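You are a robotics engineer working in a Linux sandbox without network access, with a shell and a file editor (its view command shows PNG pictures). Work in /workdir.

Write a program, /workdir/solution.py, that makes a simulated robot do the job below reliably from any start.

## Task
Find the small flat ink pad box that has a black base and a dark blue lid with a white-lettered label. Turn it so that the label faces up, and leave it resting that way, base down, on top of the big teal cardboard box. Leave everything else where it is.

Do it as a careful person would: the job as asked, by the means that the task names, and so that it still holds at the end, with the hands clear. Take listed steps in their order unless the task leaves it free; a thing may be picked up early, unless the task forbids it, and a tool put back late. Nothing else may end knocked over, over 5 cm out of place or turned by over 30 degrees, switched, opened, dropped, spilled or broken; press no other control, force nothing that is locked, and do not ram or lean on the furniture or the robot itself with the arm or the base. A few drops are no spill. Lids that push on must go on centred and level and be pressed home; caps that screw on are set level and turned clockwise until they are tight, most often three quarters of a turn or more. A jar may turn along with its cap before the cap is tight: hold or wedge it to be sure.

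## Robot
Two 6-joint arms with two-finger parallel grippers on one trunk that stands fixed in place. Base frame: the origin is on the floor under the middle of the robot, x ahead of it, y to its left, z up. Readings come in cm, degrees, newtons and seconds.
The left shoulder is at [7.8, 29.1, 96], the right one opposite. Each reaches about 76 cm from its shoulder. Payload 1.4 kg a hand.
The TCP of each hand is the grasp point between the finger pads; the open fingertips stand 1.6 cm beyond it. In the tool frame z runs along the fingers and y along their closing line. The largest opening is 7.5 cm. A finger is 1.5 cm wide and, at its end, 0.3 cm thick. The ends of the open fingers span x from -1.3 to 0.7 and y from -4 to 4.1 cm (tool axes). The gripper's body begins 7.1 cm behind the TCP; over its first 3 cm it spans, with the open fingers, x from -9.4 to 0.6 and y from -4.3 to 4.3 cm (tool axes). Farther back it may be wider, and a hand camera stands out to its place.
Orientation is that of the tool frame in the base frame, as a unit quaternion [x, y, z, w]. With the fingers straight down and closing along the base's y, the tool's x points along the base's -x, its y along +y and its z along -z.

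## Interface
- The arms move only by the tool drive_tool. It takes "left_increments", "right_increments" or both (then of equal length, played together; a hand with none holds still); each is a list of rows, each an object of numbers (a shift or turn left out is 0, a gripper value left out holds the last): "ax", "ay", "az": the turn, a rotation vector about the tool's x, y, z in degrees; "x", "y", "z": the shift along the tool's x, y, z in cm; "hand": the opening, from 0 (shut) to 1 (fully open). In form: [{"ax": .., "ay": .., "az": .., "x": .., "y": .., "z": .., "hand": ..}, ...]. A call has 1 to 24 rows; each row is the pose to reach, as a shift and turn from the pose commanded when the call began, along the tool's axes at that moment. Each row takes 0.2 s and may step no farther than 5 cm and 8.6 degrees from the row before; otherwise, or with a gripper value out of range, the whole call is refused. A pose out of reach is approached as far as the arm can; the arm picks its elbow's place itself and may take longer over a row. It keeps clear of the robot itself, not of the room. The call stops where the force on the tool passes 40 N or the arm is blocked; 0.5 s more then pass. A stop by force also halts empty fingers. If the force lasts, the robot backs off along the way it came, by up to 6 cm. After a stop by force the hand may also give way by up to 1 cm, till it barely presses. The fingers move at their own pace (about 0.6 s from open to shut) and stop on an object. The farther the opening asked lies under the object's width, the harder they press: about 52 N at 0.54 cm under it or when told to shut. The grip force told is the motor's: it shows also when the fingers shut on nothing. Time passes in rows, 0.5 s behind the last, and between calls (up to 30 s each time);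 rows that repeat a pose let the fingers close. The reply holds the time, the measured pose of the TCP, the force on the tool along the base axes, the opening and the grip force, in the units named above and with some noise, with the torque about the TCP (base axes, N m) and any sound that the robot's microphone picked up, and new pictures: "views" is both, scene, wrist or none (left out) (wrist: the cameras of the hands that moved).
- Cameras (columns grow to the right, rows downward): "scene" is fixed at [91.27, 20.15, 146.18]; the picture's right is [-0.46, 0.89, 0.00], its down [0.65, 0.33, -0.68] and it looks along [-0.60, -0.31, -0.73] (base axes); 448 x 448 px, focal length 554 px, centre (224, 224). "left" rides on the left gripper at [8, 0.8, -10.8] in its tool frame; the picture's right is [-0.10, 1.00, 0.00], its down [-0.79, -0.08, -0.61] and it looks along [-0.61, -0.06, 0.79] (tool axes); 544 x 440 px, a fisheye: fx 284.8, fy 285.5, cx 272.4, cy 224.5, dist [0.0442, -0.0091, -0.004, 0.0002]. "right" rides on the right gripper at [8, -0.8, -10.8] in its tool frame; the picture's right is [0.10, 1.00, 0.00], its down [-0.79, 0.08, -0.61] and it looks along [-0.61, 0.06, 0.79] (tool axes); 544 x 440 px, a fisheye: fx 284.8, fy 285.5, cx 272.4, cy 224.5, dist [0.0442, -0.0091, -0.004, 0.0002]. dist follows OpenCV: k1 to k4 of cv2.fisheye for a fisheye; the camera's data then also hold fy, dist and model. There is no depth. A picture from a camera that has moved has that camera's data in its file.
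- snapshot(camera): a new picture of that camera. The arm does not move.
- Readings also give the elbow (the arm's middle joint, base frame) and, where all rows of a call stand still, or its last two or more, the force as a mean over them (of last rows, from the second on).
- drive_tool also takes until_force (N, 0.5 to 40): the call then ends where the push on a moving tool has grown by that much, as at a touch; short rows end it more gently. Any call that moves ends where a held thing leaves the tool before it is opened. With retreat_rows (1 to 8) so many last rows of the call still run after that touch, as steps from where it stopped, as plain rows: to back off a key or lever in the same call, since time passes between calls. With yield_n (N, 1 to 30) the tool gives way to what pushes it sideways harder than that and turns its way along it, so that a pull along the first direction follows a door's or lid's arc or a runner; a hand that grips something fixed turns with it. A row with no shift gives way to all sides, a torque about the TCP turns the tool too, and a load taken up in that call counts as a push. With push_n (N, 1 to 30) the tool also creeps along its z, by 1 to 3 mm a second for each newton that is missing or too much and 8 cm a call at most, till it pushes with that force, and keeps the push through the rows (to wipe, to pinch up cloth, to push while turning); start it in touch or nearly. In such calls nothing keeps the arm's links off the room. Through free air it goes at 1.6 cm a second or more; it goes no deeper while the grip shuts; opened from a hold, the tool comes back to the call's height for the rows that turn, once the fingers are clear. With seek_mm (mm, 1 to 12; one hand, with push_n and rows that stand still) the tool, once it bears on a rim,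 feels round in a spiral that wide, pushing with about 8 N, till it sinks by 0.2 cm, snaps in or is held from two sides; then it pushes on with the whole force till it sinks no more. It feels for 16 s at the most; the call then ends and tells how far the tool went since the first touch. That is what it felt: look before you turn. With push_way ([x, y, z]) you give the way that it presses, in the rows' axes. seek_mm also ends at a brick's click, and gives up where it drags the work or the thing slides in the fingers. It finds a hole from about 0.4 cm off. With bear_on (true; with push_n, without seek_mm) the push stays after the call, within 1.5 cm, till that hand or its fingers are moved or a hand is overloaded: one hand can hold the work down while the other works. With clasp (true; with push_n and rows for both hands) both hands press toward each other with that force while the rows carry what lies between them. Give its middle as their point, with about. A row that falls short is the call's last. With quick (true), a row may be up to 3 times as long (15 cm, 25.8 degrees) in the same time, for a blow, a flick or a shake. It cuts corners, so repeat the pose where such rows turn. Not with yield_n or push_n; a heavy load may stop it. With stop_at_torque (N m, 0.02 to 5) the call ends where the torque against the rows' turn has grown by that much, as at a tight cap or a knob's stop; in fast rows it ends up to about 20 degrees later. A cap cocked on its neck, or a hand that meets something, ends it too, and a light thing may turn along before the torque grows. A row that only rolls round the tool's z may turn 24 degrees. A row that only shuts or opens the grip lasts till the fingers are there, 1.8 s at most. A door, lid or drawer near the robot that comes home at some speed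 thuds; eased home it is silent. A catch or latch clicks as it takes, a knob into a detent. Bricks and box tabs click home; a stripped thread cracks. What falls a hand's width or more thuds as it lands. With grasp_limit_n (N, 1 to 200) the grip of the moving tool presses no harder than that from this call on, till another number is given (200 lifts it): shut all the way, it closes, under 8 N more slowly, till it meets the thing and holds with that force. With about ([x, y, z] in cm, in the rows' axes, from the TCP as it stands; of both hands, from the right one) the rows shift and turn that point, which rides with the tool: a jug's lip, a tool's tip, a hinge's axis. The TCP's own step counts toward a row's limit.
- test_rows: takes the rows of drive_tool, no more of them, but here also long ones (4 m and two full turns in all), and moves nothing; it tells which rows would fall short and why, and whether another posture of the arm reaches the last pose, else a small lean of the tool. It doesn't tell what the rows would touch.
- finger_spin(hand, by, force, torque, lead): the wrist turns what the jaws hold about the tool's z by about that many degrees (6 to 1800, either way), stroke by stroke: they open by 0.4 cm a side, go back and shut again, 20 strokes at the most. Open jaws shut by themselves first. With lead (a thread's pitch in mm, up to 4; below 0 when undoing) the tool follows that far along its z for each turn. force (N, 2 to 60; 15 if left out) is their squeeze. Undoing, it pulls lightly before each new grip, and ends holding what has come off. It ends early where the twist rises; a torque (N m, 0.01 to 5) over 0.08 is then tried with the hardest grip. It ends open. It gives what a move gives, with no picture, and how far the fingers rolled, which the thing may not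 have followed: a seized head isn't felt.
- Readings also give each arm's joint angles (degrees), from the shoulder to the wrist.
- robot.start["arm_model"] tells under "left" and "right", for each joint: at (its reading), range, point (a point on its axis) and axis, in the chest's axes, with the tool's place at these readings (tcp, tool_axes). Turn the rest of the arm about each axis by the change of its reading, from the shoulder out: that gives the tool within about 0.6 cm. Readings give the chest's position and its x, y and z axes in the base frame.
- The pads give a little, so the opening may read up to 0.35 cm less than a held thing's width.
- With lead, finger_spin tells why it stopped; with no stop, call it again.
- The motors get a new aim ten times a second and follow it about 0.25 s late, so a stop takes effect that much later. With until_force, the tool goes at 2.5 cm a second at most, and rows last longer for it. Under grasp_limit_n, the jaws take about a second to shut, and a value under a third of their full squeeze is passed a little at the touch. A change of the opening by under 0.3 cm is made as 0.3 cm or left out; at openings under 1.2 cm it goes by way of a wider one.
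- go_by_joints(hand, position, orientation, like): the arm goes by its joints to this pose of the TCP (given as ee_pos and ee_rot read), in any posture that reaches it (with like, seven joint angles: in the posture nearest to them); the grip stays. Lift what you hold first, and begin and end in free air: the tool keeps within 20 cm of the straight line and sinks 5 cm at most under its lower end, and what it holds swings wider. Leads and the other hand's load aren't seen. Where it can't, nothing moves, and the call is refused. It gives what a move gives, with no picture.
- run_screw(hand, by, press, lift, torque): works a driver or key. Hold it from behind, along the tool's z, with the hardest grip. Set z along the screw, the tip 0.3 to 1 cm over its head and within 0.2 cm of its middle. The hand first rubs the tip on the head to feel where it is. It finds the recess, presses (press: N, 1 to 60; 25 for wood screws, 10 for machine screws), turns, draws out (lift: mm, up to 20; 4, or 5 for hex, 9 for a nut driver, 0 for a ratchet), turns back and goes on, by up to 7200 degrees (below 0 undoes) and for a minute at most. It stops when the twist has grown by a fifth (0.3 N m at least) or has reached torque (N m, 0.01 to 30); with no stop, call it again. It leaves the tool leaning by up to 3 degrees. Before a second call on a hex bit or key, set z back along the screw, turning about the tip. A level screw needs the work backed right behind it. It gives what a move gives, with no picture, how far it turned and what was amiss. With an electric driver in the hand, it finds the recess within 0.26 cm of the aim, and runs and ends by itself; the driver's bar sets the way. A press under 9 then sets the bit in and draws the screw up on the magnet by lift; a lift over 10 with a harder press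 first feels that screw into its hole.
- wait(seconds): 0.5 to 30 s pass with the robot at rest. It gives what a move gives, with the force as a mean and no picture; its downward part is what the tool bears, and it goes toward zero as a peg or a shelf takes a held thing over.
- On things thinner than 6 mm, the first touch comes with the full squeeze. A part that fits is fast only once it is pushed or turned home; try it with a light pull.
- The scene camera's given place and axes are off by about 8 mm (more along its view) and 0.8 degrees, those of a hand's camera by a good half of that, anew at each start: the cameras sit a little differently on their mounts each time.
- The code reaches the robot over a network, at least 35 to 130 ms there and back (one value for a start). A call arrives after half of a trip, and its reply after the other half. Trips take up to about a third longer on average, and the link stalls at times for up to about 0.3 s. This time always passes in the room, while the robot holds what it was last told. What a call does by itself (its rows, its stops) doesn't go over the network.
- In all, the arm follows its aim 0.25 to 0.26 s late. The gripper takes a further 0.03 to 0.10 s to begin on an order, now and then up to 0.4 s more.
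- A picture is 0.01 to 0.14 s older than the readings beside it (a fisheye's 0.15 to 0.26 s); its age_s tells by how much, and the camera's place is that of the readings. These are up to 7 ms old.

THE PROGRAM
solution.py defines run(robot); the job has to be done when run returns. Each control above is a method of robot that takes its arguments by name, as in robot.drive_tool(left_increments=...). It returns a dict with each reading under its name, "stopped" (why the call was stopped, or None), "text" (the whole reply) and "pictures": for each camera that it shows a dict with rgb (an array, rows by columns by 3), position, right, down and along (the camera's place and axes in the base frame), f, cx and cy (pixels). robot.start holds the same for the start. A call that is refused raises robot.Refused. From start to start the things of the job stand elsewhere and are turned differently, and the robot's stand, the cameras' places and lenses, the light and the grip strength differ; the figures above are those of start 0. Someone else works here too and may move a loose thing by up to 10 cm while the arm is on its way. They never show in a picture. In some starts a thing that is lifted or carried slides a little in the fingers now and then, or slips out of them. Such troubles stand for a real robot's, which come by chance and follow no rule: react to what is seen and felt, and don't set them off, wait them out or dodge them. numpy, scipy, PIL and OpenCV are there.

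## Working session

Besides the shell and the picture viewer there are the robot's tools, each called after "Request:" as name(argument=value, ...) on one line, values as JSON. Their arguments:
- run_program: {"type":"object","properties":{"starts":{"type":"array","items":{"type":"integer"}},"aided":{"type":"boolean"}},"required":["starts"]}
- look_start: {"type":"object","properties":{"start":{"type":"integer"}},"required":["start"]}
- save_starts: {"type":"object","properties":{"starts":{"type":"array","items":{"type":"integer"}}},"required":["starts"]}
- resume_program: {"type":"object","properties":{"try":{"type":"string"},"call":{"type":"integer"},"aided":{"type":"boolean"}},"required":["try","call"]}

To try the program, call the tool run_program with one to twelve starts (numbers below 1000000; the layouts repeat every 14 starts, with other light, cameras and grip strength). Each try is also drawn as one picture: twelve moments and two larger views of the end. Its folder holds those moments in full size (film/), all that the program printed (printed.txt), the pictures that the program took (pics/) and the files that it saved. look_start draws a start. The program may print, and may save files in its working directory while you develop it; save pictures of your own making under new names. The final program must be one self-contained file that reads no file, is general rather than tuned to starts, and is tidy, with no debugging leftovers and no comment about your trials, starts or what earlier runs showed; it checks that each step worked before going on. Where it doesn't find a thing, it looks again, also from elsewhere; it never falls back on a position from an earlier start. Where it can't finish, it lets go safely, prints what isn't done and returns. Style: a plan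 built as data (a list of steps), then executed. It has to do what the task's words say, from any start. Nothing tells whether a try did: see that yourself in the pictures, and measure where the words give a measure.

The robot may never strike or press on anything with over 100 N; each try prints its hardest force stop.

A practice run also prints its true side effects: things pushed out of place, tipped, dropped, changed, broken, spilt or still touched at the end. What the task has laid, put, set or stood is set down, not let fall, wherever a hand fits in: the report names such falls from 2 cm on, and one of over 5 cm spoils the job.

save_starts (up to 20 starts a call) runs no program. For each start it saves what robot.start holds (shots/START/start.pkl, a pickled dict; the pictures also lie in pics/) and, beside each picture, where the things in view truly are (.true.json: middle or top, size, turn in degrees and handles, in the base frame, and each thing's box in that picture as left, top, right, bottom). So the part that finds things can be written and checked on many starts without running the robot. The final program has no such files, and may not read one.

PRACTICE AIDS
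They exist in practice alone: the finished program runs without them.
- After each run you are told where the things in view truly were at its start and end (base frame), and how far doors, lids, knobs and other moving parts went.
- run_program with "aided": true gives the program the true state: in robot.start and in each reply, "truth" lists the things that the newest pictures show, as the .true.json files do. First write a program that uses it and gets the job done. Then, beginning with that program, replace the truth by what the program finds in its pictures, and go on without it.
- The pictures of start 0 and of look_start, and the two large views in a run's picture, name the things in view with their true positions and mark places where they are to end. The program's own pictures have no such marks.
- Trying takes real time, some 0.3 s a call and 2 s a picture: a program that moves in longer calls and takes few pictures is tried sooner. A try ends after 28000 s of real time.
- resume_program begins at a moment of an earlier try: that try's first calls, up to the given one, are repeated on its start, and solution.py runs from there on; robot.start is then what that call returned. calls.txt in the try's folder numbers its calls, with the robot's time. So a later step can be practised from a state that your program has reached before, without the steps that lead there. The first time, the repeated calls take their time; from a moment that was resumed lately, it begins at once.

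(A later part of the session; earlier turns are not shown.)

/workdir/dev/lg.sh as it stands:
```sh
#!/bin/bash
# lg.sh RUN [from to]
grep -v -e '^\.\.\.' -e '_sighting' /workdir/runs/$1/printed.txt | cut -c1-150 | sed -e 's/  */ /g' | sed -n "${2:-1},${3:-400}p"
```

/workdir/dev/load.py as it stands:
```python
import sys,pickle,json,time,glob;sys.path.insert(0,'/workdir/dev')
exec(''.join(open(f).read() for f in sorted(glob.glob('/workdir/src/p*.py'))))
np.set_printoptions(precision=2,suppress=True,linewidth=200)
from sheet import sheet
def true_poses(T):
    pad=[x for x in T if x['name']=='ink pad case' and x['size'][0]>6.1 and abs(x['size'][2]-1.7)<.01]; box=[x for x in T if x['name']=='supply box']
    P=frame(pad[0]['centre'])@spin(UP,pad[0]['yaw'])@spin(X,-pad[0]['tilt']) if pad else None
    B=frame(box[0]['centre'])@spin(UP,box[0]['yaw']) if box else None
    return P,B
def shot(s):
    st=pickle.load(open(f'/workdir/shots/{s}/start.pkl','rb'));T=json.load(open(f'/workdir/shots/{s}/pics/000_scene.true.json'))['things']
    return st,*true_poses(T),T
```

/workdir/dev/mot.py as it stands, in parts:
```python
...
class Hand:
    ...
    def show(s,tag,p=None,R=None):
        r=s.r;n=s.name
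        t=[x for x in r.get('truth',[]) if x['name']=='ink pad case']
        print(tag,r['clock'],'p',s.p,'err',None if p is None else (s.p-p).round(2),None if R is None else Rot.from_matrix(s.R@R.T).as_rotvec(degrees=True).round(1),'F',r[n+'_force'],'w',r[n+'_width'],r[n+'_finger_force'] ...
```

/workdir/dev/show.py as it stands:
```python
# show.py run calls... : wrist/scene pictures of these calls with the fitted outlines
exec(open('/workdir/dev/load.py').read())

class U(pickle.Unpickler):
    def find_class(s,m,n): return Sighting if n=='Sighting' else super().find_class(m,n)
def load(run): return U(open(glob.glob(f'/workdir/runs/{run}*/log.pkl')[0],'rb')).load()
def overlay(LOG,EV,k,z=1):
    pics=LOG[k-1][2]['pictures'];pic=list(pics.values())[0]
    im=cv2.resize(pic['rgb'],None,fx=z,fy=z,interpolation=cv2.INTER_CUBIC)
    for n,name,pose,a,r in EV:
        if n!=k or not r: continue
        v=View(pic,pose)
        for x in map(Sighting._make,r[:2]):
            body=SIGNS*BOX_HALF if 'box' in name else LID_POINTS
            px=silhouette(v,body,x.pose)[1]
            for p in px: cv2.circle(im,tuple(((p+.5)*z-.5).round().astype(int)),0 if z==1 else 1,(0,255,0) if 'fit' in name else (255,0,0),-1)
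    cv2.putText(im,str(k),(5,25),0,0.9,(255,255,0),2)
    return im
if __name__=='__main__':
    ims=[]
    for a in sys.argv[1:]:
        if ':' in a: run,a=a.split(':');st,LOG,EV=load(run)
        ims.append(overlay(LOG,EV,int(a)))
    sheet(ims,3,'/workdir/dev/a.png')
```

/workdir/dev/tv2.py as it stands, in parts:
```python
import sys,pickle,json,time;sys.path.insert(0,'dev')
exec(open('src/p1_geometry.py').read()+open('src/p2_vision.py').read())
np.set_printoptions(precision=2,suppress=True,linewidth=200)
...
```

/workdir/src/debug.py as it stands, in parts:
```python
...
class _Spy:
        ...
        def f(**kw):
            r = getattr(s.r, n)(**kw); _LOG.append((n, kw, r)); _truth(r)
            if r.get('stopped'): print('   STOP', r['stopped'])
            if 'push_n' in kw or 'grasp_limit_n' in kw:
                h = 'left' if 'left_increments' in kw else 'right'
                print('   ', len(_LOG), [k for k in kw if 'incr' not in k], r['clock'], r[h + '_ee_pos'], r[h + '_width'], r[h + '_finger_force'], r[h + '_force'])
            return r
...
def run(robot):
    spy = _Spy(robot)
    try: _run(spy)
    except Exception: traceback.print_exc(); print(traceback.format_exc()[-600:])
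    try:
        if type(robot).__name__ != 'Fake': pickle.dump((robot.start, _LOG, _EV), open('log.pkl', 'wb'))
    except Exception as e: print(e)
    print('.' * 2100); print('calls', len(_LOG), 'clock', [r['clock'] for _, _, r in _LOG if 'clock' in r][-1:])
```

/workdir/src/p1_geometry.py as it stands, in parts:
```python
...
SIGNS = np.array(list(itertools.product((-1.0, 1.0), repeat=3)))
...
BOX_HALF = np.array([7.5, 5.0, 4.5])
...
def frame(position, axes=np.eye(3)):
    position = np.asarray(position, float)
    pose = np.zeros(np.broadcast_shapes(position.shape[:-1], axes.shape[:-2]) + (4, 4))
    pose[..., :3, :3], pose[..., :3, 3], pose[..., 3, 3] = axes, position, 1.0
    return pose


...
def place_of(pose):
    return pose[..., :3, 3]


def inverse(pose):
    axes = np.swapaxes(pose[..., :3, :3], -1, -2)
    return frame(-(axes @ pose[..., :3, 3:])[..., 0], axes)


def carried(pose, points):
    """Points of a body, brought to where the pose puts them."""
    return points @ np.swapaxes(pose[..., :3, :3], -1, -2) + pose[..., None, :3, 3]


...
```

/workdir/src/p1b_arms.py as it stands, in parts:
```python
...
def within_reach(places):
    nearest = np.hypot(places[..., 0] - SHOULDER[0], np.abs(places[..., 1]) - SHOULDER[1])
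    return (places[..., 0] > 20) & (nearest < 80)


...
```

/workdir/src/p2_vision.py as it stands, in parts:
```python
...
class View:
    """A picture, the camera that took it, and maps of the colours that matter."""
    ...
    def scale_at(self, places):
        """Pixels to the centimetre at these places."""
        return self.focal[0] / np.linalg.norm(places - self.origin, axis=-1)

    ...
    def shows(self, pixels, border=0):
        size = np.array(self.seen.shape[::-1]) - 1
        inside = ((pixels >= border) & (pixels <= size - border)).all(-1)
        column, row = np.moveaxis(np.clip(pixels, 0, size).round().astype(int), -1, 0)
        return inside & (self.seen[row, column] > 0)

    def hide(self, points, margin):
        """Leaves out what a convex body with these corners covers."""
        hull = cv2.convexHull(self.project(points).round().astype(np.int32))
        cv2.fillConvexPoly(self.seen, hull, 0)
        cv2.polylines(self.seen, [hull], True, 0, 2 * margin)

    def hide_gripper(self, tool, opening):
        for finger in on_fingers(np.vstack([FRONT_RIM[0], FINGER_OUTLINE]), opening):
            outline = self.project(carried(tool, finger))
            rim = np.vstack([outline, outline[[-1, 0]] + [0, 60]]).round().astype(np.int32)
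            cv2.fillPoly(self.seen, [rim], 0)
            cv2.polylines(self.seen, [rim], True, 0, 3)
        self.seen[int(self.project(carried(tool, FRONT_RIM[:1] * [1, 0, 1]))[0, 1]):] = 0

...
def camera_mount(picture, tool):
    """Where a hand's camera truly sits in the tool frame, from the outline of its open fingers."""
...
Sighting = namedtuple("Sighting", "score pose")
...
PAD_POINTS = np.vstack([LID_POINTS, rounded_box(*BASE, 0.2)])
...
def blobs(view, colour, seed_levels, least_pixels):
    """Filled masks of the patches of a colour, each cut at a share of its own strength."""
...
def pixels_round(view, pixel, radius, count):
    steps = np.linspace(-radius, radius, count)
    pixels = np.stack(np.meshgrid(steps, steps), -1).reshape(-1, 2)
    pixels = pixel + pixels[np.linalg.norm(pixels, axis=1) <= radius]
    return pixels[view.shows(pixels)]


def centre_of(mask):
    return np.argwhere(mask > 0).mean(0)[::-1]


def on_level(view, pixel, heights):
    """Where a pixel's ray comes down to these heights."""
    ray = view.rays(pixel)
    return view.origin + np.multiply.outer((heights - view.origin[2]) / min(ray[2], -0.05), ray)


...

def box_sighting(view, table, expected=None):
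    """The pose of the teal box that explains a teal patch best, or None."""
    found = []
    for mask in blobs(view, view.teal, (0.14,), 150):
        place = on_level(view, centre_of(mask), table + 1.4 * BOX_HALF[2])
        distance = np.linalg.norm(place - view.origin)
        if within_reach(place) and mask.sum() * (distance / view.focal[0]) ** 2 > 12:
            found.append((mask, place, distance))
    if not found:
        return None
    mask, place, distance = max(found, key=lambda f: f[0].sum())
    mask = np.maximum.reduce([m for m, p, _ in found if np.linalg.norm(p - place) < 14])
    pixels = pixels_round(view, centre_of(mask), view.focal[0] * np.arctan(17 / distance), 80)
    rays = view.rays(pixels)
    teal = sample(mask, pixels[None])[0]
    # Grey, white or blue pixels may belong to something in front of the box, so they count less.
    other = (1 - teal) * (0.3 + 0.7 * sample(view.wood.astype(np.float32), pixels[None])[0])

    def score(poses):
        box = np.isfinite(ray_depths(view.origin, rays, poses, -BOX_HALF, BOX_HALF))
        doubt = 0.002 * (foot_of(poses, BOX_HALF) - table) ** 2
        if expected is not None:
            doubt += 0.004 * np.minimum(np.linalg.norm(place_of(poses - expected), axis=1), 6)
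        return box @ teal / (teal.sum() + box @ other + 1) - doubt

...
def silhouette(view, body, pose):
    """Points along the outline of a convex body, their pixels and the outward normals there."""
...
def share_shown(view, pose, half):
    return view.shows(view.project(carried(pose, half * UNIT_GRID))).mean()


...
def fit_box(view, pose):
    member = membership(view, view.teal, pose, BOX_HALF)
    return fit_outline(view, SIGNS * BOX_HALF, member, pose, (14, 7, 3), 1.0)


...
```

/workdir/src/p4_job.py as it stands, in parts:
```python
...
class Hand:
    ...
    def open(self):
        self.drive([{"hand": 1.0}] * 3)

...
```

Request:
run_program(starts=[109,108,112,117], aided=true)

```text
start 109: the program ran to its end; ended at 74 s after 33 calls; force stops 0; side effects: none; picture: runs/012_start109/film.png
truly, at the start (base frame, cm): ink pad case middle [65.4, 9.6, 77.2], turned 45.0 degrees; supply box middle [46.8, -6.1, 79.5], turned -6.0 degrees; kraft gift box middle [46.0, -33.2, 76.5], turned -135.0 degrees; filled resin mould middle [55.9, -24.7, 75.8], turned -135.0 degrees; wooden plaque middle [37.5, -42.4, 75.6], turned -135.0 degrees; separated paint bottle middle [45.6, -45.6, 80.0], turned -135.0 degrees; filled resin mould middle [62.2, -18.4, 75.8], turned -135.0 degrees; separated paint bottle middle [52.3, -45.3, 80.0], turned -135.0 degrees; gift box lid middle [30.1, -52.0, 76.0], turned -135.0 degrees
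truly, at the end (base frame, cm): ink pad case middle [47.3, -6.6, 84.8], turned 163.0 degrees; supply box middle [46.7, -6.1, 79.5], turned -6.0 degrees; gift box lid middle [30.1, -52.0, 76.0], turned -135.0 degrees; wooden plaque middle [37.5, -42.4, 75.6], turned -135.0 degrees; separated paint bottle middle [45.6, -45.6, 80.0], turned -135.0 degrees; kraft gift box middle [46.0, -33.2, 76.5], turned -135.0 degrees; badge front middle [20.5, -60.1, 75.4], turned -135.0 degrees; wooden rosette middle [35.4, -58.0, 75.4], turned -135.0 degrees; separated paint bottle middle [52.3, -45.3, 80.0], turned -135.0 degrees; badge front middle [24.7, -64.3, 75.4], turned -135.0 degrees; badge back middle [14.8, -65.8, 75.3], turned -135.0 degrees; badge front middle [29.0, -68.6, 75.4], turned -135.0 degrees; badge back middle [19.1, -70.0, 75.3], turned -135.0 degrees; filled resin mould middle [55.9, -24.7, 75.8], turned -135.0 degrees
t 0.0 yaw 176 | true [46.7, -6.1, 79.5] 0 174
   31 fit_box 0.98 [47.2 -5.8 79. ] tilt 0.3 yaw 176 | true [46.7, -6.1, 79.5] 0 174
   31 pad_sightings 0.75 [47.9 -6.1 84.3] tilt 0.0 yaw 165 | true [47.3, -6.6, 84.8] 0 163
   31 fit_pad 1.00 [48.  -6.2 84.3] tilt 0.5 yaw 164 | true [47.3, -6.6, 84.8] 0 163
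draw the hands clear
Done: the ink pad lies label up on the teal box.
....................................................................................................................................................................................................................................................................................................................................................................................................................................................................................................................................................................................................................................................................................................................................................................................................................................................................................................................................................................................................................................................................................................................................................................................................................................................................................................................................................................................................................................................................................................................................................................................................................................................................................................................................................................................................................................................................................................................................................................................................................................................................................................................................................................................
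calls 33 clock [74.3]

start 108: the program ran to its end; ended at 78 s after 35 calls; force stops 0; side effects: none; picture: runs/012_start108/film.png
truly, at the start (base frame, cm): ink pad case middle [61.8, 6.1, 77.2], turned 45.0 degrees; supply box middle [50.5, -1.8, 79.5], turned -86.0 degrees; filled resin mould middle [52.3, -28.3, 75.8], turned -135.0 degrees; kraft gift box middle [42.4, -36.8, 76.5], turned -135.0 degrees; filled resin mould middle [58.7, -21.9, 75.8], turned -135.0 degrees; wooden plaque middle [34.0, -45.9, 75.6], turned -135.0 degrees; clip box middle [64.3, 3.6, 76.7], turned 45.0 degrees; separated paint bottle middle [42.1, -49.1, 80.0], turned -135.0 degrees; separated paint bottle middle [48.8, -48.8, 80.0], turned -135.0 degrees
truly, at the end (base frame, cm): ink pad case middle [50.4, -2.0, 84.8], turned 174.0 degrees; supply box middle [50.3, -2.9, 79.5], turned -89.0 degrees; wooden plaque middle [34.0, -45.9, 75.6], turned -135.0 degrees; gift box lid middle [26.5, -55.5, 76.0], turned -135.0 degrees; separated paint bottle middle [42.1, -49.1, 80.0], turned -135.0 degrees; kraft gift box middle [42.4, -36.8, 76.5], turned -135.0 degrees; separated paint bottle middle [48.8, -48.8, 80.0], turned -135.0 degrees; wooden rosette middle [31.8, -61.5, 75.4], turned -135.0 degrees; badge front middle [17.0, -63.6, 75.4], turned -135.0 degrees; filled resin mould middle [52.3, -28.3, 75.8], turned -135.0 degrees; badge front middle [21.2, -67.9, 75.4], turned -135.0 degrees; badge back middle [11.3, -69.3, 75.3], turned -135.0 degrees
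aw 89 | true [50.3, -2.9, 79.5] 0 91
   33 pad_sightings 0.81 [50.5 -2.6 84. ] tilt 0.0 yaw 174 | true [50.4, -2.0, 84.8] 0 174
   33 pad_sightings 0.75 [ 78.2 -13.3  76.2] tilt 0.0 yaw 136 | true [50.4, -2.0, 84.8] 0 174
   33 fit_pad 1.00 [50.4 -2.5 84.4] tilt 2.8 yaw 172 | true [50.4, -2.0, 84.8] 0 174
draw the hands clear
Done: the ink pad lies label up on the teal box.
.......................................................................................................................................................................................................................................................................................................................................................................................................................................................................................................................................................................................................................................................................................................................................................................................................................................................................................................................................................................................................................................................................................................................................................................................................................................................................................................................................................................................................................................................................................................................................................................................................................................................................................................................................................................................................................................................................................................................................................................................................................................................................................................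.............................................................................
calls 35 clock [78.3]

start 112: the program ran to its end; ended at 71 s after 32 calls; force stops 0; side effects: none; picture: runs/012_start112/film.png
truly, at the start (base frame, cm): ink pad case middle [43.4, 12.3, 77.2], turned 135.0 degrees; supply box middle [65.8, -12.1, 79.5], turned 45.0 degrees; gooseneck lamp power switch middle [38.4, 56.1, 78.7], turned to -7.0 degrees (shut -7.0, open 7.0); gooseneck lamp middle [49.2, 60.5, 88.8], turned -45.0 degrees; reading glasses middle [44.2, 46.3, 77.1], turned -25.0 degrees; paint pot middle [54.5, 45.2, 75.7], turned 45.0 degrees; ink pad case middle [34.0, 16.9, 75.8], turned 45.0 degrees; number painting middle [64.0, 49.2, 95.3], turned -45.0 degrees; paint pot middle [56.2, 43.2, 75.7], turned 45.0 degrees; paint pot middle [56.4, 47.2, 75.7], turned 45.0 degrees; clip box middle [46.0, 14.8, 76.7], turned 135.0 degrees; paint pot middle [58.1, 45.1, 75.7], turned 45.0 degrees; paint pot middle [57.9, 41.2, 75.7], turned 45.0 degrees; picture card middle [55.5, 33.6, 75.0], turned -35.0 degrees; table easel middle [67.3, 52.5, 95.1], turned -45.0 degrees; paint pot middle [59.8, 43.1, 75.7], turned 45.0 degrees
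truly, at the end (base frame, cm): ink pad case middle [64.7, -13.8, 84.8], turned -135.0 degrees; supply box middle [65.8, -12.1, 79.5], turned 45.0 degrees; ink pad case middle [34.0, 16.9, 75.8], turned 45.0 degrees; reading glasses middle [44.2, 46.3, 77.1], turned -25.0 degrees; gooseneck lamp power switch middle [38.4, 56.1, 78.7], turned to -7.0 degrees (shut -7.0, open 7.0); gooseneck lamp middle [49.2, 60.5, 88.8], turned -45.0 degrees; clip box middle [46.0, 14.9, 76.7], turned 135.0 degrees; paint pot middle [54.5, 45.2, 75.7], turned 45.0 degrees; picture card middle [55.5, 33.6, 75.0], turned -35.0 degrees; paint pot middle [56.2, 43.2, 75.7], turned 45.0 degrees
truly, parts that move: gooseneck lamp power switch turns from -7 (shut) to 7 (open) degrees: -7 at the start, -7 to -7 on the way, -7 at the end
w 43 | true [65.8, -12.1, 79.5] 0 45
   31 pad_sightings 0.81 [ 65.7 -13.9  84.2] tilt 0.0 yaw 43 | true [64.7, -13.8, 84.8] 0 45
   31 pad_sightings 0.65 [65.  32.7 75.3] tilt 0.0 yaw 58 | true [64.7, -13.8, 84.8] 0 45
   31 fit_pad 1.00 [ 65.6 -14.   84.4] tilt 0.1 yaw 43 | true [64.7, -13.8, 84.8] 0 45
draw the hands clear
Done: the ink pad lies label up on the teal box.
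....................................................................................................................................................................................................................................................................................................................................................................................................................................................................................................................................................................................................................................................................................................................................................................................................................................................................................................................................................................................................................................................................................................................................................................................................................................................................................................................................................................................................................................................................................................................................................................................................................................................................................................................................................................................................................................................................................................................................................................................................................................................................................................................................................................................
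calls 32 clock [71.0]

start 117: the program ran to its end; ended at 209 s after 101 calls; force stops 0; side effects: none; picture: runs/012_start117/film.png
truly, at the start (base frame, cm): ink pad case middle [65.4, 2.5, 77.2], turned 45.0 degrees; supply box middle [52.5, -18.2, 79.5], turned 62.0 degrees; kraft gift box middle [46.0, -40.3, 76.5], turned -135.0 degrees; filled resin mould middle [55.9, -31.8, 75.8], turned -135.0 degrees; wooden plaque middle [37.5, -49.5, 75.6], turned -135.0 degrees; filled resin mould middle [62.2, -25.5, 75.8], turned -135.0 degrees; separated paint bottle middle [45.6, -52.7, 80.0], turned -135.0 degrees; separated paint bottle middle [52.3, -52.3, 80.0], turned -135.0 degrees; gift box lid middle [30.1, -59.0, 76.0], turned -135.0 degrees
truly, at the end (base frame, cm): ink pad case middle [44.3, -19.7, 84.8], turned -12.0 degrees; supply box middle [44.2, -19.7, 79.5], turned 61.0 degrees; wooden plaque middle [37.5, -49.5, 75.6], turned -135.0 degrees; gift box lid middle [30.1, -59.0, 76.0], turned -135.0 degrees; kraft gift box middle [46.0, -40.3, 76.5], turned -135.0 degrees; separated paint bottle middle [45.6, -52.7, 80.0], turned -135.0 degrees; badge front middle [20.5, -67.2, 75.4], turned -135.0 degrees; separated paint bottle middle [52.3, -52.3, 80.0], turned -135.0 degrees; wooden rosette middle [35.4, -65.1, 75.4], turned -135.0 degrees; filled resin mould middle [55.9, -31.8, 75.8], turned -135.0 degrees
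truly, parts that move: resin lamp power switch turns from -7 (shut) to 7 (open) degrees: -7 at the start, -7 to -7 on the way, -7 at the end; resin lamp start button slides from 0 (shut) to 2 (open) mm: -0 at the start, -0 to -0 on the way, -0 at the end; resin lamp tray slides from 0 (shut) to 115 (open) mm: 0 at the start, 0 to 0 on the way, 0 at the end
44.2, -19.7, 79.5] 0 61
   100 pad_sightings 0.77 [ 44.7 -19.2  84.5] tilt 0.0 yaw 172 | true [44.3, -19.7, 84.8] 0 168
   100 pad_sightings 0.31 [ 88.1 -10.2  73.6] tilt 0.0 yaw 56 | true [44.3, -19.7, 84.8] 0 168
   100 fit_pad 1.00 [ 44.7 -19.2  84.6] tilt 1.1 yaw 173 | true [44.3, -19.7, 84.8] 0 168
draw the hands clear
Done: the ink pad lies label up on the teal box.
.................................................................................................................................................................................................................................................................................................................................................................................................................................................................................................................................................................................................................................................................................................................................................................................................................................................................................................................................................................................................................................................................................................................................................................................................................................................................................................................................................................................................................................................................................................................................................................................................................................................................................................................................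...................................................................................................................................................................................................................................................................................................................................................................................................................................................
calls 101 clock [208.9]
```

```bash
cd /workdir && sed -i "s/'.' \* 2100/'.' * 2500/" src/debug.py; dev/lg.sh 012_start117 | cut -c1-125 | grep -v "^ slide" | head -120; grep -h "slide" runs/012_start109/printed.txt runs/012_start108/printed.txt | sed -e 's/  */ /g'
```

```text
find the box and the pad
 4 fit_box 0.97 [ 51.4 -18.9 78.5] tilt 1.3 yaw 59 | true [52.5, -18.2, 79.5] 0 62
 6 fit_box 1.00 [ 52. -18.4 78.4] tilt 0.3 yaw 60 | true [52.5, -18.2, 79.5] 0 62
 6 fit_pad 1.00 [65.9 2.1 76.4] tilt 82.2 yaw 43 | true [65.4, 2.5, 77.2] 83 45
choose a hand and a grasp
 route left sag [-0.1 -1.1 0. ] cost 19.1 slant 32 span 6.2 stops 5760 table 74.1 4.0s
come near the pad
 8 fit_pad 1.00 [66. 2.4 76.5] tilt 84.4 yaw 42 | true [65.4, 2.5, 77.2] 83 45
line up with the pad
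 10 fit_pad 1.00 [65.9 2.1 76.6] tilt 84.5 yaw 42 | true [65.4, 2.5, 77.2] 83 45
come close to the pad
 12 fit_pad 1.00 [66. 2.2 76.6] tilt 84.3 yaw 42 | true [65.4, 2.5, 77.2] 83 45
put the fingers round the pad
 14 fit_pad 1.00 [66.1 2.1 76.7] tilt 83.6 yaw 42 | true [65.4, 2.5, 77.2] 83 45
grip the pad
 15 ['grasp_limit_n'] 32.0 [65.16, 2.91, 76.95] 6.14 25.3 [1.2, -0.5, 0.9]
lift the pad
 17 fit_pad 1.00 [65.3 2.6 79.5] tilt 83.3 yaw 43 | true [64.4, 2.7, 80.0] 83 45
carry the pad over its place
 place False [55. 0. 76.3] tilt 83.0 yaw 90 on box slack 42.5 gap 11.4 47 grasp [-0.03 0.13 1.31] slant 31
 20 fit_pad 1.00 [54.7 0. 80.7] tilt 82.5 yaw 89 | true [53.8, -0.2, 81.3] 84 92
 place False [55. 0. 76.3] tilt 83.0 yaw 90 on box slack 42.0 gap 0.3 1 grasp [0.01 0.13 1.24] slant 30
lower the pad
 place False [55. 0. 76.3] tilt 83.0 yaw 90 on box slack 42.0 gap 2.3 1 grasp [0.01 0.13 1.24] slant 30
 22 fit_pad 1.00 [55.2 -0.1 78.5] tilt 82.7 yaw 90 | true [54.3, -0.3, 79.1] 84 93
 place False [55. 0. 76.3] tilt 83.0 yaw 90 on box slack 42.6 gap 0.3 0 grasp [0.02 0.12 1.31] slant 30
set the pad down
 23 ['push_n', 'push_way'] 48.4 [54.59, -0.43, 76.9] 6.14 26.6 [-2.8, 1.8, 3.7]
 24 fit_pad 1.00 [55.9 -0.4 76.7] tilt 84.6 yaw 91 | true [54.9, -0.6, 77.3] 86 93
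let go and withdraw
find the box and the pad
 28 fit_box 0.97 [ 52.1 -18.4 78.4] tilt 1.0 yaw 60 | true [52.5, -18.2, 79.5] 0 62
 30 fit_box 1.00 [ 52.7 -18.1 78.6] tilt 0.8 yaw 61 | true [52.5, -18.2, 79.5] 0 62
 30 fit_pad 1.00 [56.3 -0.5 76.3] tilt 81.2 yaw 92 | true [55.1, -0.5, 77.2] 83 93
choose a hand and a grasp
 route right sag [0. 0. 0.] cost 5.0 slant 40 span 6.2 stops 5760 table 74.0 4.2s
come near the pad
 35 fit_pad 1.00 [55.5 0.1 77.1] tilt 81.0 yaw 96 | true [55.1, -0.5, 77.2] 83 93
line up with the pad
 37 fit_pad 1.00 [55.7 -0.2 77.2] tilt 81.0 yaw 96 | true [55.1, -0.5, 77.2] 83 93
come close to the pad
 39 fit_pad 1.00 [55.6 -0.2 77.2] tilt 80.9 yaw 96 | true [55.1, -0.5, 77.2] 83 93
put the fingers round the pad
 41 fit_pad 1.00 [55.5 -0.3 77.3] tilt 80.9 yaw 96 | true [55.1, -0.5, 77.2] 83 93
grip the pad
 42 ['grasp_limit_n'] 92.2 [54.65, -0.23, 77.67] 6.12 26.4 [-2.0, -1.2, 0.7]
lift the pad
 44 fit_pad 1.00 [54.4 -0.2 80.3] tilt 80.7 yaw 95 | true [54.2, -0.7, 80.1] 82 93
carry the pad over its place
 place True [ 52.8 -18.2 84.2] tilt 0.0 yaw 37 on box [0. 0. 0.9] slack 21.7 gap 19.9 135 grasp [0.06 0.23 0.91] slant 41
 47 fit_pad 1.00 [ 52.6 -18.4 88.4] tilt 3.2 yaw 36 | true [52.2, -18.6, 88.9] 1 33
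 47 fit_box 0.75 [ 43.9 -19.9 79.5] tilt 3.2 yaw 65 | true [44.3, -19.8, 79.5] 0 61
 place True [ 44.4 -20.1 84.5] tilt 0.0 yaw 41 on box [0. 0. 0.8] slack 19.6 gap 8.5 6 grasp [-0.01 0.24 0.83] slant 41
 49 fit_pad 1.00 [ 44.7 -19.9 89.6] tilt 1.4 yaw 42 | true [44.3, -20.5, 89.9] 4 38
 place True [ 45.1 -23.2 83.8] tilt 0.0 yaw 37 on box [1.2 0. 0.8] slack 19.0 gap 3.5 4 grasp [0. 0.22 0.69] slant 41
 52 fit_pad 0.99 [ 44.9 -23.3 87.9] tilt 0.9 yaw 37 | true [44.5, -23.7, 88.3] 2 34
 place True [ 44.6 -24.1 83.8] tilt 0.0 yaw 36 on box [-0. 0. 0.8] slack 19.6 gap 0.9 2 grasp [0. 0.23 0.74] slant 42
 55 fit_pad 1.00 [ 44.7 -24.2 88.5] tilt 0.7 yaw 36 | true [44.3, -24.5, 88.9] 3 33
 place True [ 44.5 -24.2 83.8] tilt 0.0 yaw 37 on box [0. 0. 0.9] slack 19.0 gap 0.2 1 grasp [0.01 0.23 0.74] slant 42
 58 fit_pad 1.00 [ 44.4 -24.2 88.5] tilt 0.3 yaw 37 | true [44.1, -24.7, 88.9] 2 33
 place True [ 44.6 -24.1 83.8] tilt 0.0 yaw 37 on box [0. 0. 0.8] slack 19.2 gap 0.2 0 grasp [0.01 0.23 0.74] slant 42
 61 fit_pad 0.99 [ 44.4 -24.2 88. ] tilt 1.0 yaw 36 | true [44.1, -24.7, 88.4] 2 33
 place True [ 44.6 -24.1 83.8] tilt 0.0 yaw 37 on box [0. 0. 0.8] slack 19.2 gap 0.4 1 grasp [0.02 0.23 0.73] slant 42
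Could not carry the pad over its place: the pad does not come to lie over its place.
put the pad back
 65 ['push_n', 'push_way'] 132.3 [53.18, -0.06, 77.73] 6.12 26.4 [-2.1, -1.7, 2.4]
let go and withdraw
find the box and the pad
 69 fit_box 1.00 [ 46.8 -19.7 80.2] tilt 1.7 yaw 65 | true [44.3, -19.8, 79.5] 0 61
 71 fit_pad 1.00 [54.8 -0.2 77.3] tilt 81.3 yaw 95 | true [53.7, -0.5, 77.2] 83 92
choose a hand and a grasp
 route right sag [-0.2 -1.6 -0. ] cost 4.8 slant 36 span 6.2 stops 5760 table 74.8 3.3s
come near the pad
 73 fit_pad 1.00 [54.3 0.1 77.3] tilt 81.9 yaw 95 | true [53.7, -0.5, 77.2] 83 92
line up with the pad
 75 fit_pad 1.00 [54.3 -0.1 77.3] tilt 82.1 yaw 95 | true [53.7, -0.5, 77.2] 83 92
come close to the pad
 77 fit_pad 1.00 [54.2 -0.2 77.3] tilt 81.7 yaw 95 | true [53.7, -0.5, 77.2] 83 92
put the fingers round the pad
 79 fit_pad 1.00 [54.1 -0.3 77.3] tilt 82.3 yaw 95 | true [53.7, -0.5, 77.2] 83 92
 81 fit_pad 1.00 [54. -0. 77.4] tilt 82.5 yaw 95 | true [53.7, -0.5, 77.2] 83 92
grip the pad
 82 ['grasp_limit_n'] 166.1 [53.06, -0.19, 78.06] 6.14 26.8 [3.0, 3.2, -0.2]
lift the pad
 84 fit_pad 1.00 [53.2 -0.1 80.5] tilt 82.8 yaw 96 | true [52.9, -0.5, 80.3] 83 92
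carry the pad over its place
 place True [ 46.4 -19.4 85.2] tilt 0.0 yaw 173 on box [0. 0. 0.8] slack 25.1 gap 22.7 125 grasp [0.01 0.5 1.14] slant 37
 87 fit_pad 1.00 [ 46.4 -19.4 89.9] tilt 1.7 yaw 174 | true [46.6, -19.7, 89.7] 5 170
 87 fit_box 0.81 [ 44.9 -19.6 79.3] tilt 2.9 yaw 64 | true [44.3, -19.8, 79.5] 0 61
 place True [ 44.3 -19.6 84.8] tilt 0.0 yaw 172 on box [0. 0. 0.8] slack 24.8 gap 2.3 5 grasp [-0. 0.53 0.88] slant 38
 89 fit_pad 1.00 [ 44.4 -19.5 89.4] tilt 0.6 yaw 172 | true [44.6, -19.8, 89.3] 1 169
 89 fit_box 0.97 [ 44.4 -19.6 79.5] tilt 1.3 yaw 64 | true [44.3, -19.8, 79.5] 0 61
 place True [ 44.1 -19.5 84.9] tilt 0.0 yaw 172 on box [-0. 0. 0.9] slack 24.9 gap 0.3 1 grasp [0.01 0.54 0.87] slant 38
lower the pad
 place True [ 44.1 -19.5 84.9] tilt 0.0 yaw 172 on box [-0. 0. 0.9] slack 24.9 gap 2.6 1 grasp [0.01 0.54 0.87] slant 38
 91 fit_pad 1.00 [ 44.2 -19.6 86.7] tilt 0.7 yaw 172 | true [44.5, -19.9, 86.6] 0 168
 91 fit_box 1.00 [ 44.1 -19.5 79.4] tilt 0.5 yaw 64 | true [44.3, -19.8, 79.5] 0 61
 place True [ 44. -19.5 84.8] tilt 0.0 yaw 172 on box [0. 0. 0.8] slack 25.3 gap 0.3 1 grasp [-0.01 0.55 0.85] slant 39
set the pad down
 92 ['push_n', 'push_way'] 187.3 [44.15, -20.03, 85.81] 6.14 26.0 [-0.4, -0.3, 4.5]
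 93 fit_pad 1.00 [ 44.2 -19.5 85. ] tilt 1.3 yaw 171 | true [44.5, -19.8, 84.9] 2 168
let go and withdraw
find the box and the pad
 98 fit_box 0.98 [ 43.2 -19.1 78.4] tilt 2.1 yaw 65 | true [44.2, -19.7, 79.5] 0 61
 100 fit_box 0.99 [ 44.4 -19.2 79.1] tilt 0.7 yaw 65 | true [44.2, -19.7, 79.5] 0 61
 100 fit_pad 1.00 [ 44.7 -19.2 84.6] tilt 1.1 yaw 173 | true [44.3, -19.7, 84.8] 0 168
draw the hands clear
Done: the ink pad lies label up on the teal box.
calls 101 clock [208.9]
 slide [0.5 0.14 2.84] miss [ 0.08 -0.15 0.07] 0.5 [ 0. 0.7 -0.3 -0.9 -0.8 -0.5]
 slide [-0.22 -0.17 2.16] miss [ 0.28 -0.19 0.19] 0.6 [ 0.1 0.6 -0.7 0.3 -0.1 -0.3]
 slide [-0.16 0.04 2.56] miss [ 0.05 -0.01 0.05] 0.4 [-0.2 0.4 -0. -0.4 0.3 -0.6]
 slide [-1.59 0.01 -2.72] miss [ 0.45 -0.04 0.24] 0.5 [ 0.2 -1.7 0.4 0.1 -0.3 0.1]
 slide [-1.21 0.2 0.75] miss [ 0.44 -0.49 -0.38] 1.3 [ 0.3 -1.3 1.8 -0.8 0.4 -0. ]
 slide [ 2.38 -0.65 -3.15] miss [-0.09 0.23 0.09] 0.4 [ 0.3 -1. -1.1 0.3 -0.5 -0.3]
 slide [0.03 0.3 2.53] miss [-0. -0.29 -0.1 ] 0.7 [-0. 1. -0.3 -1.4 -0.4 -0. ]
 slide [-0.04 0.09 2.25] miss [ 0.05 0.1 -0.06] 0.3 [-0.4 0.9 -0.3 -1.1 0.4 -0.1]
 slide [-0.09 -0.12 2.91] miss [-0.21 0.01 -0.11] 0.5 [-0.3 1.1 -0.1 -0.2 0.2 0.2]
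 slide [-1.62 -0.21 -2.67] miss [ 0.15 0.26 -0.15] 0.3 [-0.2 -1.2 0.5 -0.3 -0.1 0. ]
 slide [ 0.4 0.9 -0.05] miss [ 0.05 0.11 -0.25] 0.3 [-0.2 -0.5 -0.1 -0.6 0.1 -0.2]
 slide [-1.36 -0.17 2.36] miss [ 0.06 0.1 -0.1 ] 0.6 [-0.2 1.5 -0.9 0.4 -0. 0.4]
 slide [ 2.34 -0.03 -3.25] miss [-0.28 0.26 0.3 ] 0.5 [-0.1 -1. -1.4 0.7 -0.8 0.2]
```

View /workdir/runs/012_start117/film.png

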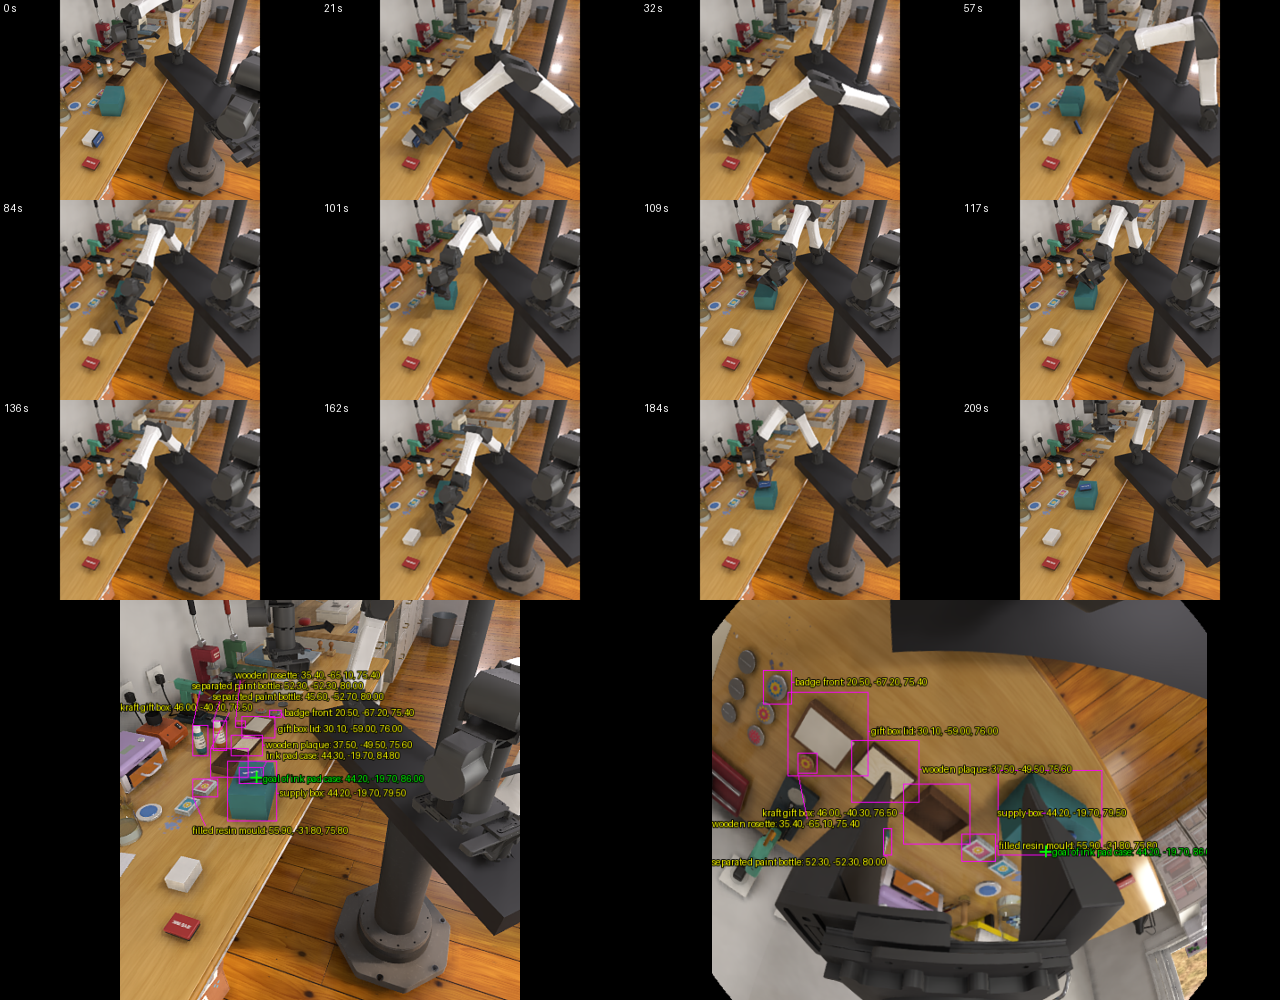

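```bash
cd /workdir && grep "box_sighting" runs/012_start117/printed.txt | cut -c1-120 | sed -n '6,20p'; python dev/show.py 012_start117:47 49 50 52 87 89
```

```text
   47 box_sighting 0.91 [ 43.4 -19.9  79.3] tilt 0.0 yaw 68 | true [44.3, -19.8, 79.5] 0 61
   49 box_sighting 0.69 [ 44.5 -19.6  78.7] tilt 0.0 yaw 65 | true [44.3, -19.8, 79.5] 0 61
   50 box_sighting 0.92 [ 44.7 -23.2  79.3] tilt 0.0 yaw 61 | true [44.3, -19.8, 79.5] 0 61
   52 box_sighting 0.97 [ 40.9 -16.1  78.9] tilt 0.0 yaw 38 | true [44.3, -19.8, 79.5] 0 61
   53 box_sighting 0.93 [ 44.6 -24.3  78.3] tilt 0.0 yaw 60 | true [44.3, -19.8, 79.5] 0 61
   55 box_sighting 0.97 [ 41.9 -15.9  77.4] tilt 0.0 yaw 36 | true [44.3, -19.8, 79.5] 0 61
   56 box_sighting 0.95 [ 44.6 -24.   78.7] tilt 0.0 yaw 61 | true [44.3, -19.8, 79.5] 0 61
   58 box_sighting 0.97 [ 37.5 -19.2  78.1] tilt 0.0 yaw 36 | true [44.3, -19.8, 79.5] 0 61
   59 box_sighting 0.95 [ 44.6 -24.1  78.5] tilt 0.0 yaw 61 | true [44.3, -19.8, 79.5] 0 61
   61 box_sighting 0.97 [ 37.5 -19.1  78.7] tilt 0.0 yaw 36 | true [44.3, -19.8, 79.5] 0 61
   62 box_sighting 0.94 [ 44.6 -24.1  78.5] tilt 0.0 yaw 61 | true [44.3, -19.8, 79.5] 0 61
   69 box_sighting 0.97 [ 47.  -19.7  80.1] tilt 0.0 yaw 65 | true [44.3, -19.8, 79.5] 0 61
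   71 box_sighting 0.98 [ 48.5 -18.7  78.6] tilt 0.0 yaw 153 | true [44.3, -19.8, 79.5] 0 61
   87 box_sighting 0.79 [ 44.7 -19.5  79.2] tilt 0.0 yaw 64 | true [44.3, -19.8, 79.5] 0 61
   89 box_sighting 0.81 [ 44.3 -19.5  79.4] tilt 0.0 yaw 64 | true [44.3, -19.8, 79.5] 0 61
```

View /workdir/dev/a.png

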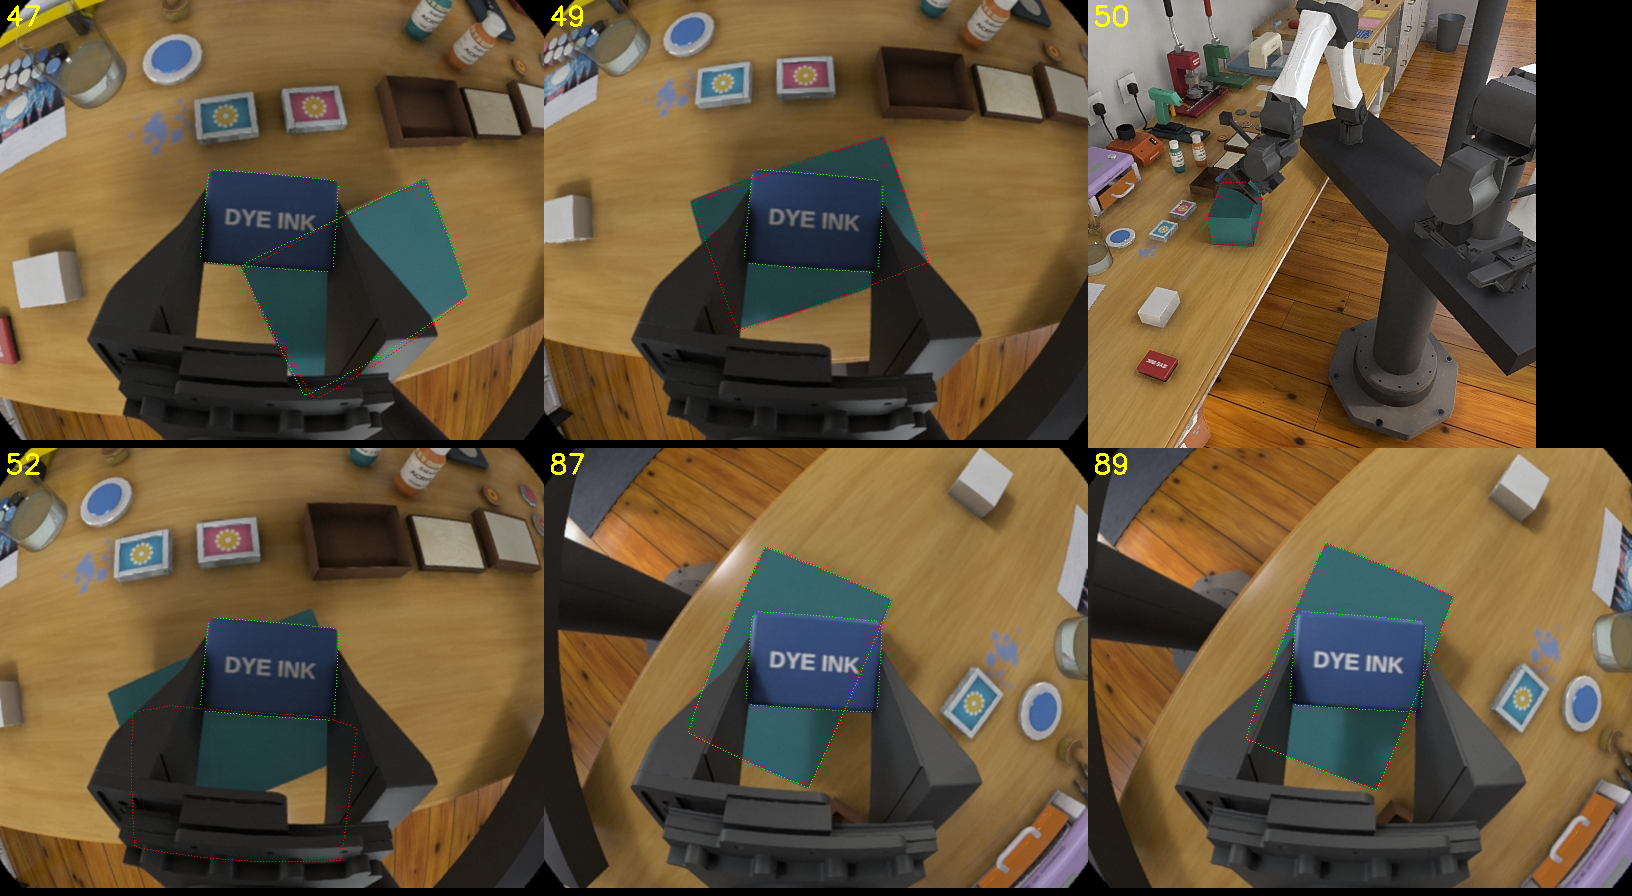

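```bash
cd /workdir && python - <<'E'
p='src/p2_vision.py';s=open(p).read()
old=s[s.index("def box_sighting(view, table, expected=None):"):s.index("    pixels = pixels_round(view, centre_of(mask), view.focal[0] * np.arctan(17")]
new='''def box_sighting(view, table, expected):
    """The pose of the teal box that explains the teal patches best, or None."""
    patches = [(mask, on_level(view, centre_of(mask), table + 1.4 * BOX_HALF[2]))
               for mask in blobs(view, view.teal, (0.14,), 40)]
    patches = [(mask, place) for mask, place in patches if within_reach(place)]
    if not patches:
        return None
    place = max(patches, key=lambda patch: patch[0].sum() / view.scale_at(patch[1]) ** 2)[1]
    mask = np.maximum.reduce([mask for mask, at in patches if np.linalg.norm(at - place) < 16])
    if mask.sum() / view.scale_at(place) ** 2 < 25:
        return None
    distance = np.linalg.norm(place - view.origin)
'''
s=s.replace(old,new)
s=s.replace('''            doubt += 0.004 * np.minimum(np.linalg.norm(place_of(poses - expected), axis=1), 6)
''','''            moved = np.linalg.norm(place_of(poses - expected), axis=1)
            askew = np.abs(poses[:, :3, 0] @ expected[:3, 1])
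            doubt += np.minimum(0.006 * moved + 0.04 * askew, 0.04)
''')
open(p,'w').write(s)
E
cat > dev/tb.py <<'E'
# box location on all logged wrist pictures
exec(open('/workdir/dev/show.py').read().split("if __name__")[0])
import os
def cases():
    if os.path.exists('/workdir/dev/cases.pkl') and 'new' not in sys.argv: return pickle.load(open('/workdir/dev/cases.pkl','rb'))
    C=[]
    for d in sorted(glob.glob('/workdir/runs/0*/log.pkl')):
        run=d.split('/')[-2]
        if run<'009': continue
        st,LOG,EV=load(run);prev=None
        for n,name,pose,a,r in EV:
            rep=LOG[n-1][2]
            if name!='box_sighting' or 'scene' in rep['pictures'] or 'truth' not in rep: continue
            h=list(rep['pictures'])[0];T=rep['truth']
            box=[x for x in T if x['name']=='supply box']
            pads=[x for x in T if x['name']=='ink pad case' and x['centre'][2]>75.9]
            fits=[Sighting(*e[4][0]) for e in EV if e[0]==n and e[1]=='fit_pad' and np.allclose(e[2],pose)]
            held=rep[h+'_width']<7
            pad=max(fits,key=lambda s:s.score).pose if fits and held else None
            mount=camera_mount(st['pictures'][h],frame(st[h+'_ee_pos'],Rotation.from_quat(st[h+'_ee_rot']).as_matrix()))[0]
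            if box: C.append(dict(run=run,n=n,pic=rep['pictures'][h],pose=pose,tool=pose@inverse(mount),width=rep[h+'_width'],table=a[0],exp=a[1],pad=pad,box=box[0],tpad=pads[0] if pads else None))
    pickle.dump(C,open('/workdir/dev/cases.pkl','wb'));return C
def view_of(c):
    v=View(c['pic'],c['pose']);v.hide_gripper(c['tool'],c['width'])
    if c['pad'] is not None: v.hide(carried(c['pad'],PAD_POINTS),2)
    return v
if __name__=='__main__':
  R=[]
  for c in cases():
    v=view_of(c);f=box_sighting(v,c['table'],c['exp'])
    if f is None: print(c['run'],c['n'],None);continue
    g=fit_box(v,f.pose);px=silhouette(v,SIGNS*BOX_HALF,g.pose)[1]
    off=place_of(c['pad'])-c['tpad']['centre'] if c['pad'] is not None else 0
    err=lambda P:np.r_[place_of(P)-c['box']['centre']-off,(np.degrees(np.arctan2(P[1,0],P[0,0]))-c['box']['yaw']+90)%180-90]
    row=np.r_[c['pad'] is not None,f.score,share_shown(v,f.pose,BOX_HALF),g.score,v.shows(px,5).mean(),err(f.pose),err(g.pose),np.degrees(np.arccos(g.pose[2,2]))];R.append(row)
    if f.score<.85 or g.score<.7 or np.abs(row[9:12]).max()>(1.2 if row[0] else 2) or row[2]<.25: print(c['run'][2:],c['n'],row.round(1) if 0 else ' '.join('%.2f'%x for x in row[:5]),row[5:9].round(1),row[9:].round(1))
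  R=np.array(R)
  for k in (0,1): Q=R[R[:,0]==k];print(k,len(Q),np.percentile(Q[:,1:5],[0,10,50],axis=0).T.round(2).tolist(),np.sqrt((Q[:,5:]**2).mean(0)))
E
time python dev/tb.py new
```

```text
9_start10 4 0.00 0.94 1.00 0.69 1.00 [-0.1 -0.  -0.7 -3.5] [-0.1 -0.1 -0.9 -4.7  0.7]
009_start10 45 None
9_start12 32 0.00 0.94 1.00 0.99 1.00 [ 0.6  2.7  0.5 -2.3] [ 0.6  2.6  0.6 -1.9  2.5]
9_start2 4 0.00 0.92 1.00 0.59 0.98 [ 1.9 -1.7  1.8  5. ] [ 2.5 -2.6  0.9  4.7  3.3]
9_start4 30 0.00 0.89 1.00 0.98 1.00 [-0.1 -0.6 -2.2  0.7] [-0.2 -0.6 -2.2  1.   1.9]
0_start17 4 0.00 0.93 1.00 0.72 1.00 [ 0.   0.1 -2.2 -2.7] [ 0.   0.2 -2.3 -2.2  0.9]
0_start17 32 0.00 0.51 1.00 0.28 1.00 [-10.2  73.7   1.2 -87.1] [-10.   76.7  -0.2 -86.8   1. ]
0_start17 34 0.00 0.54 1.00 0.40 0.91 [ -6.3  69.1   1.5 -72.4] [ -5.5  71.7  -0.6 -71.8   1. ]
0_start18 34 0.00 0.74 0.47 0.62 0.43 [-13.3  40.1   7.9  18. ] [-13.5  38.9   8.5  17.1   0.6]
0_start24 4 0.00 0.94 1.00 0.65 1.00 [ 0.7 -0.6 -1.2 -2.3] [ 1.  -0.9 -1.3 -0.9  3.3]
0_start26 30 0.00 0.91 1.00 0.98 1.00 [ 0.5  2.4  0.1 -2.3] [ 0.4  2.2  0.3 -1.4  2.5]
0_start26 32 0.00 0.57 1.00 0.63 0.59 [  1.9  82.6   2.4 -68.7] [ -0.1  83.5   2.1 -68.    0.3]
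0_start38 4 0.00 0.93 1.00 0.69 1.00 [ 0.1 -0.5 -1.3 -2.9] [-0.  -0.3 -1.2 -2.7  2. ]
0_start6 6 0.00 0.87 0.28 0.88 0.35 [ 0.4 -2.6 -1.6  1.8] [ 1.  -5.1 -2.3  1.9  0.2]
1_start100 31 0.00 0.60 0.96 0.61 0.64 [-23.5 -80.7   5.5  57.2] [-24.6 -81.    5.1  57.1   0.5]
1_start101 4 0.00 0.91 1.00 0.60 1.00 [ 0.   0.4 -2.3 -3.3] [ 0.1  0.4 -2.4 -4.2  1.1]
1_start101 30 0.00 0.51 1.00 0.29 1.00 [-11.2  69.1   2.4 -89.2] [-10.8  71.3   1.3 -89.3   0.6]
1_start101 32 0.00 0.53 1.00 0.30 1.00 [ -6.9  66.4   1.9 -79. ] [ -5.8  68.2   0.6 -78.2   0.2]
1_start104 6 0.00 0.62 0.65 0.00 0.47 [  6.6 -87.2   3.1 -14. ] [  6.6 -87.2   3.1 -14.    0. ]
1_start105 4 0.00 0.93 0.99 0.94 0.87 [ 2.  -1.4  2.1 -5.5] [ 1.8 -1.4  2.1 -2.9  4.8]
1_start105 33 0.00 0.98 1.00 0.95 1.00 [-1.2 -2.8  1.5 -0.2] [-1.2 -2.6  1.7 -0.3  1.2]
1_start105 35 0.00 0.99 0.94 0.95 0.76 [-1.1 -2.2  1.6 -0.2] [-1.2 -2.2  1.7 -0.5  0.5]
1_start106 30 0.00 0.48 1.00 0.31 1.00 [-2.2 73.6  2.8 82.7] [-2.1 74.3  2.7 82.5  0.6]
1_start106 32 0.00 0.51 1.00 0.20 1.00 [ 2.1 65.7  1.9 90. ] [  2.7  69.3   0.1 -89.7   0.9]
2_start108 4 0.00 0.94 1.00 0.70 1.00 [ 0.7 -0.6 -0.9  0.6] [ 0.4 -0.5 -0.7 -1.6  2. ]
012_start112 6 None
2_start117 58 1.00 0.95 0.23 0.80 0.21 [-1.1 -0.6  1.1  0.4] [-0.9 -0.8  1.1  3.3  0.6]
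2_start117 69 0.00 0.94 0.81 1.00 0.56 [2.  0.  1.  1.1] [2.4 0.1 0.8 3.5 1.7]
2_start117 71 0.00 0.97 0.12 1.00 0.21 [ 2.4 -0.7  0.3  3.9] [ 2.2 -0.6  0.4  3.6  0.2]
0 115 [[0.48, 0.89, 0.96], [0.12, 0.74, 1.0], [0.0, 0.64, 0.96], [0.21, 0.51, 1.0]] [ 3.19 21.21  1.45 21.12  3.22 21.64  1.39 20.98  1.63]
1 65 [[0.88, 0.93, 0.97], [0.23, 0.28, 0.39], [0.8, 0.99, 1.0], [0.19, 0.47, 0.69]] [0.28 0.17 0.33 2.53 0.28 0.22 0.23 2.49 1.27]
real	1m9.038s
user	1m6.711s
sys	0m5.226s
```

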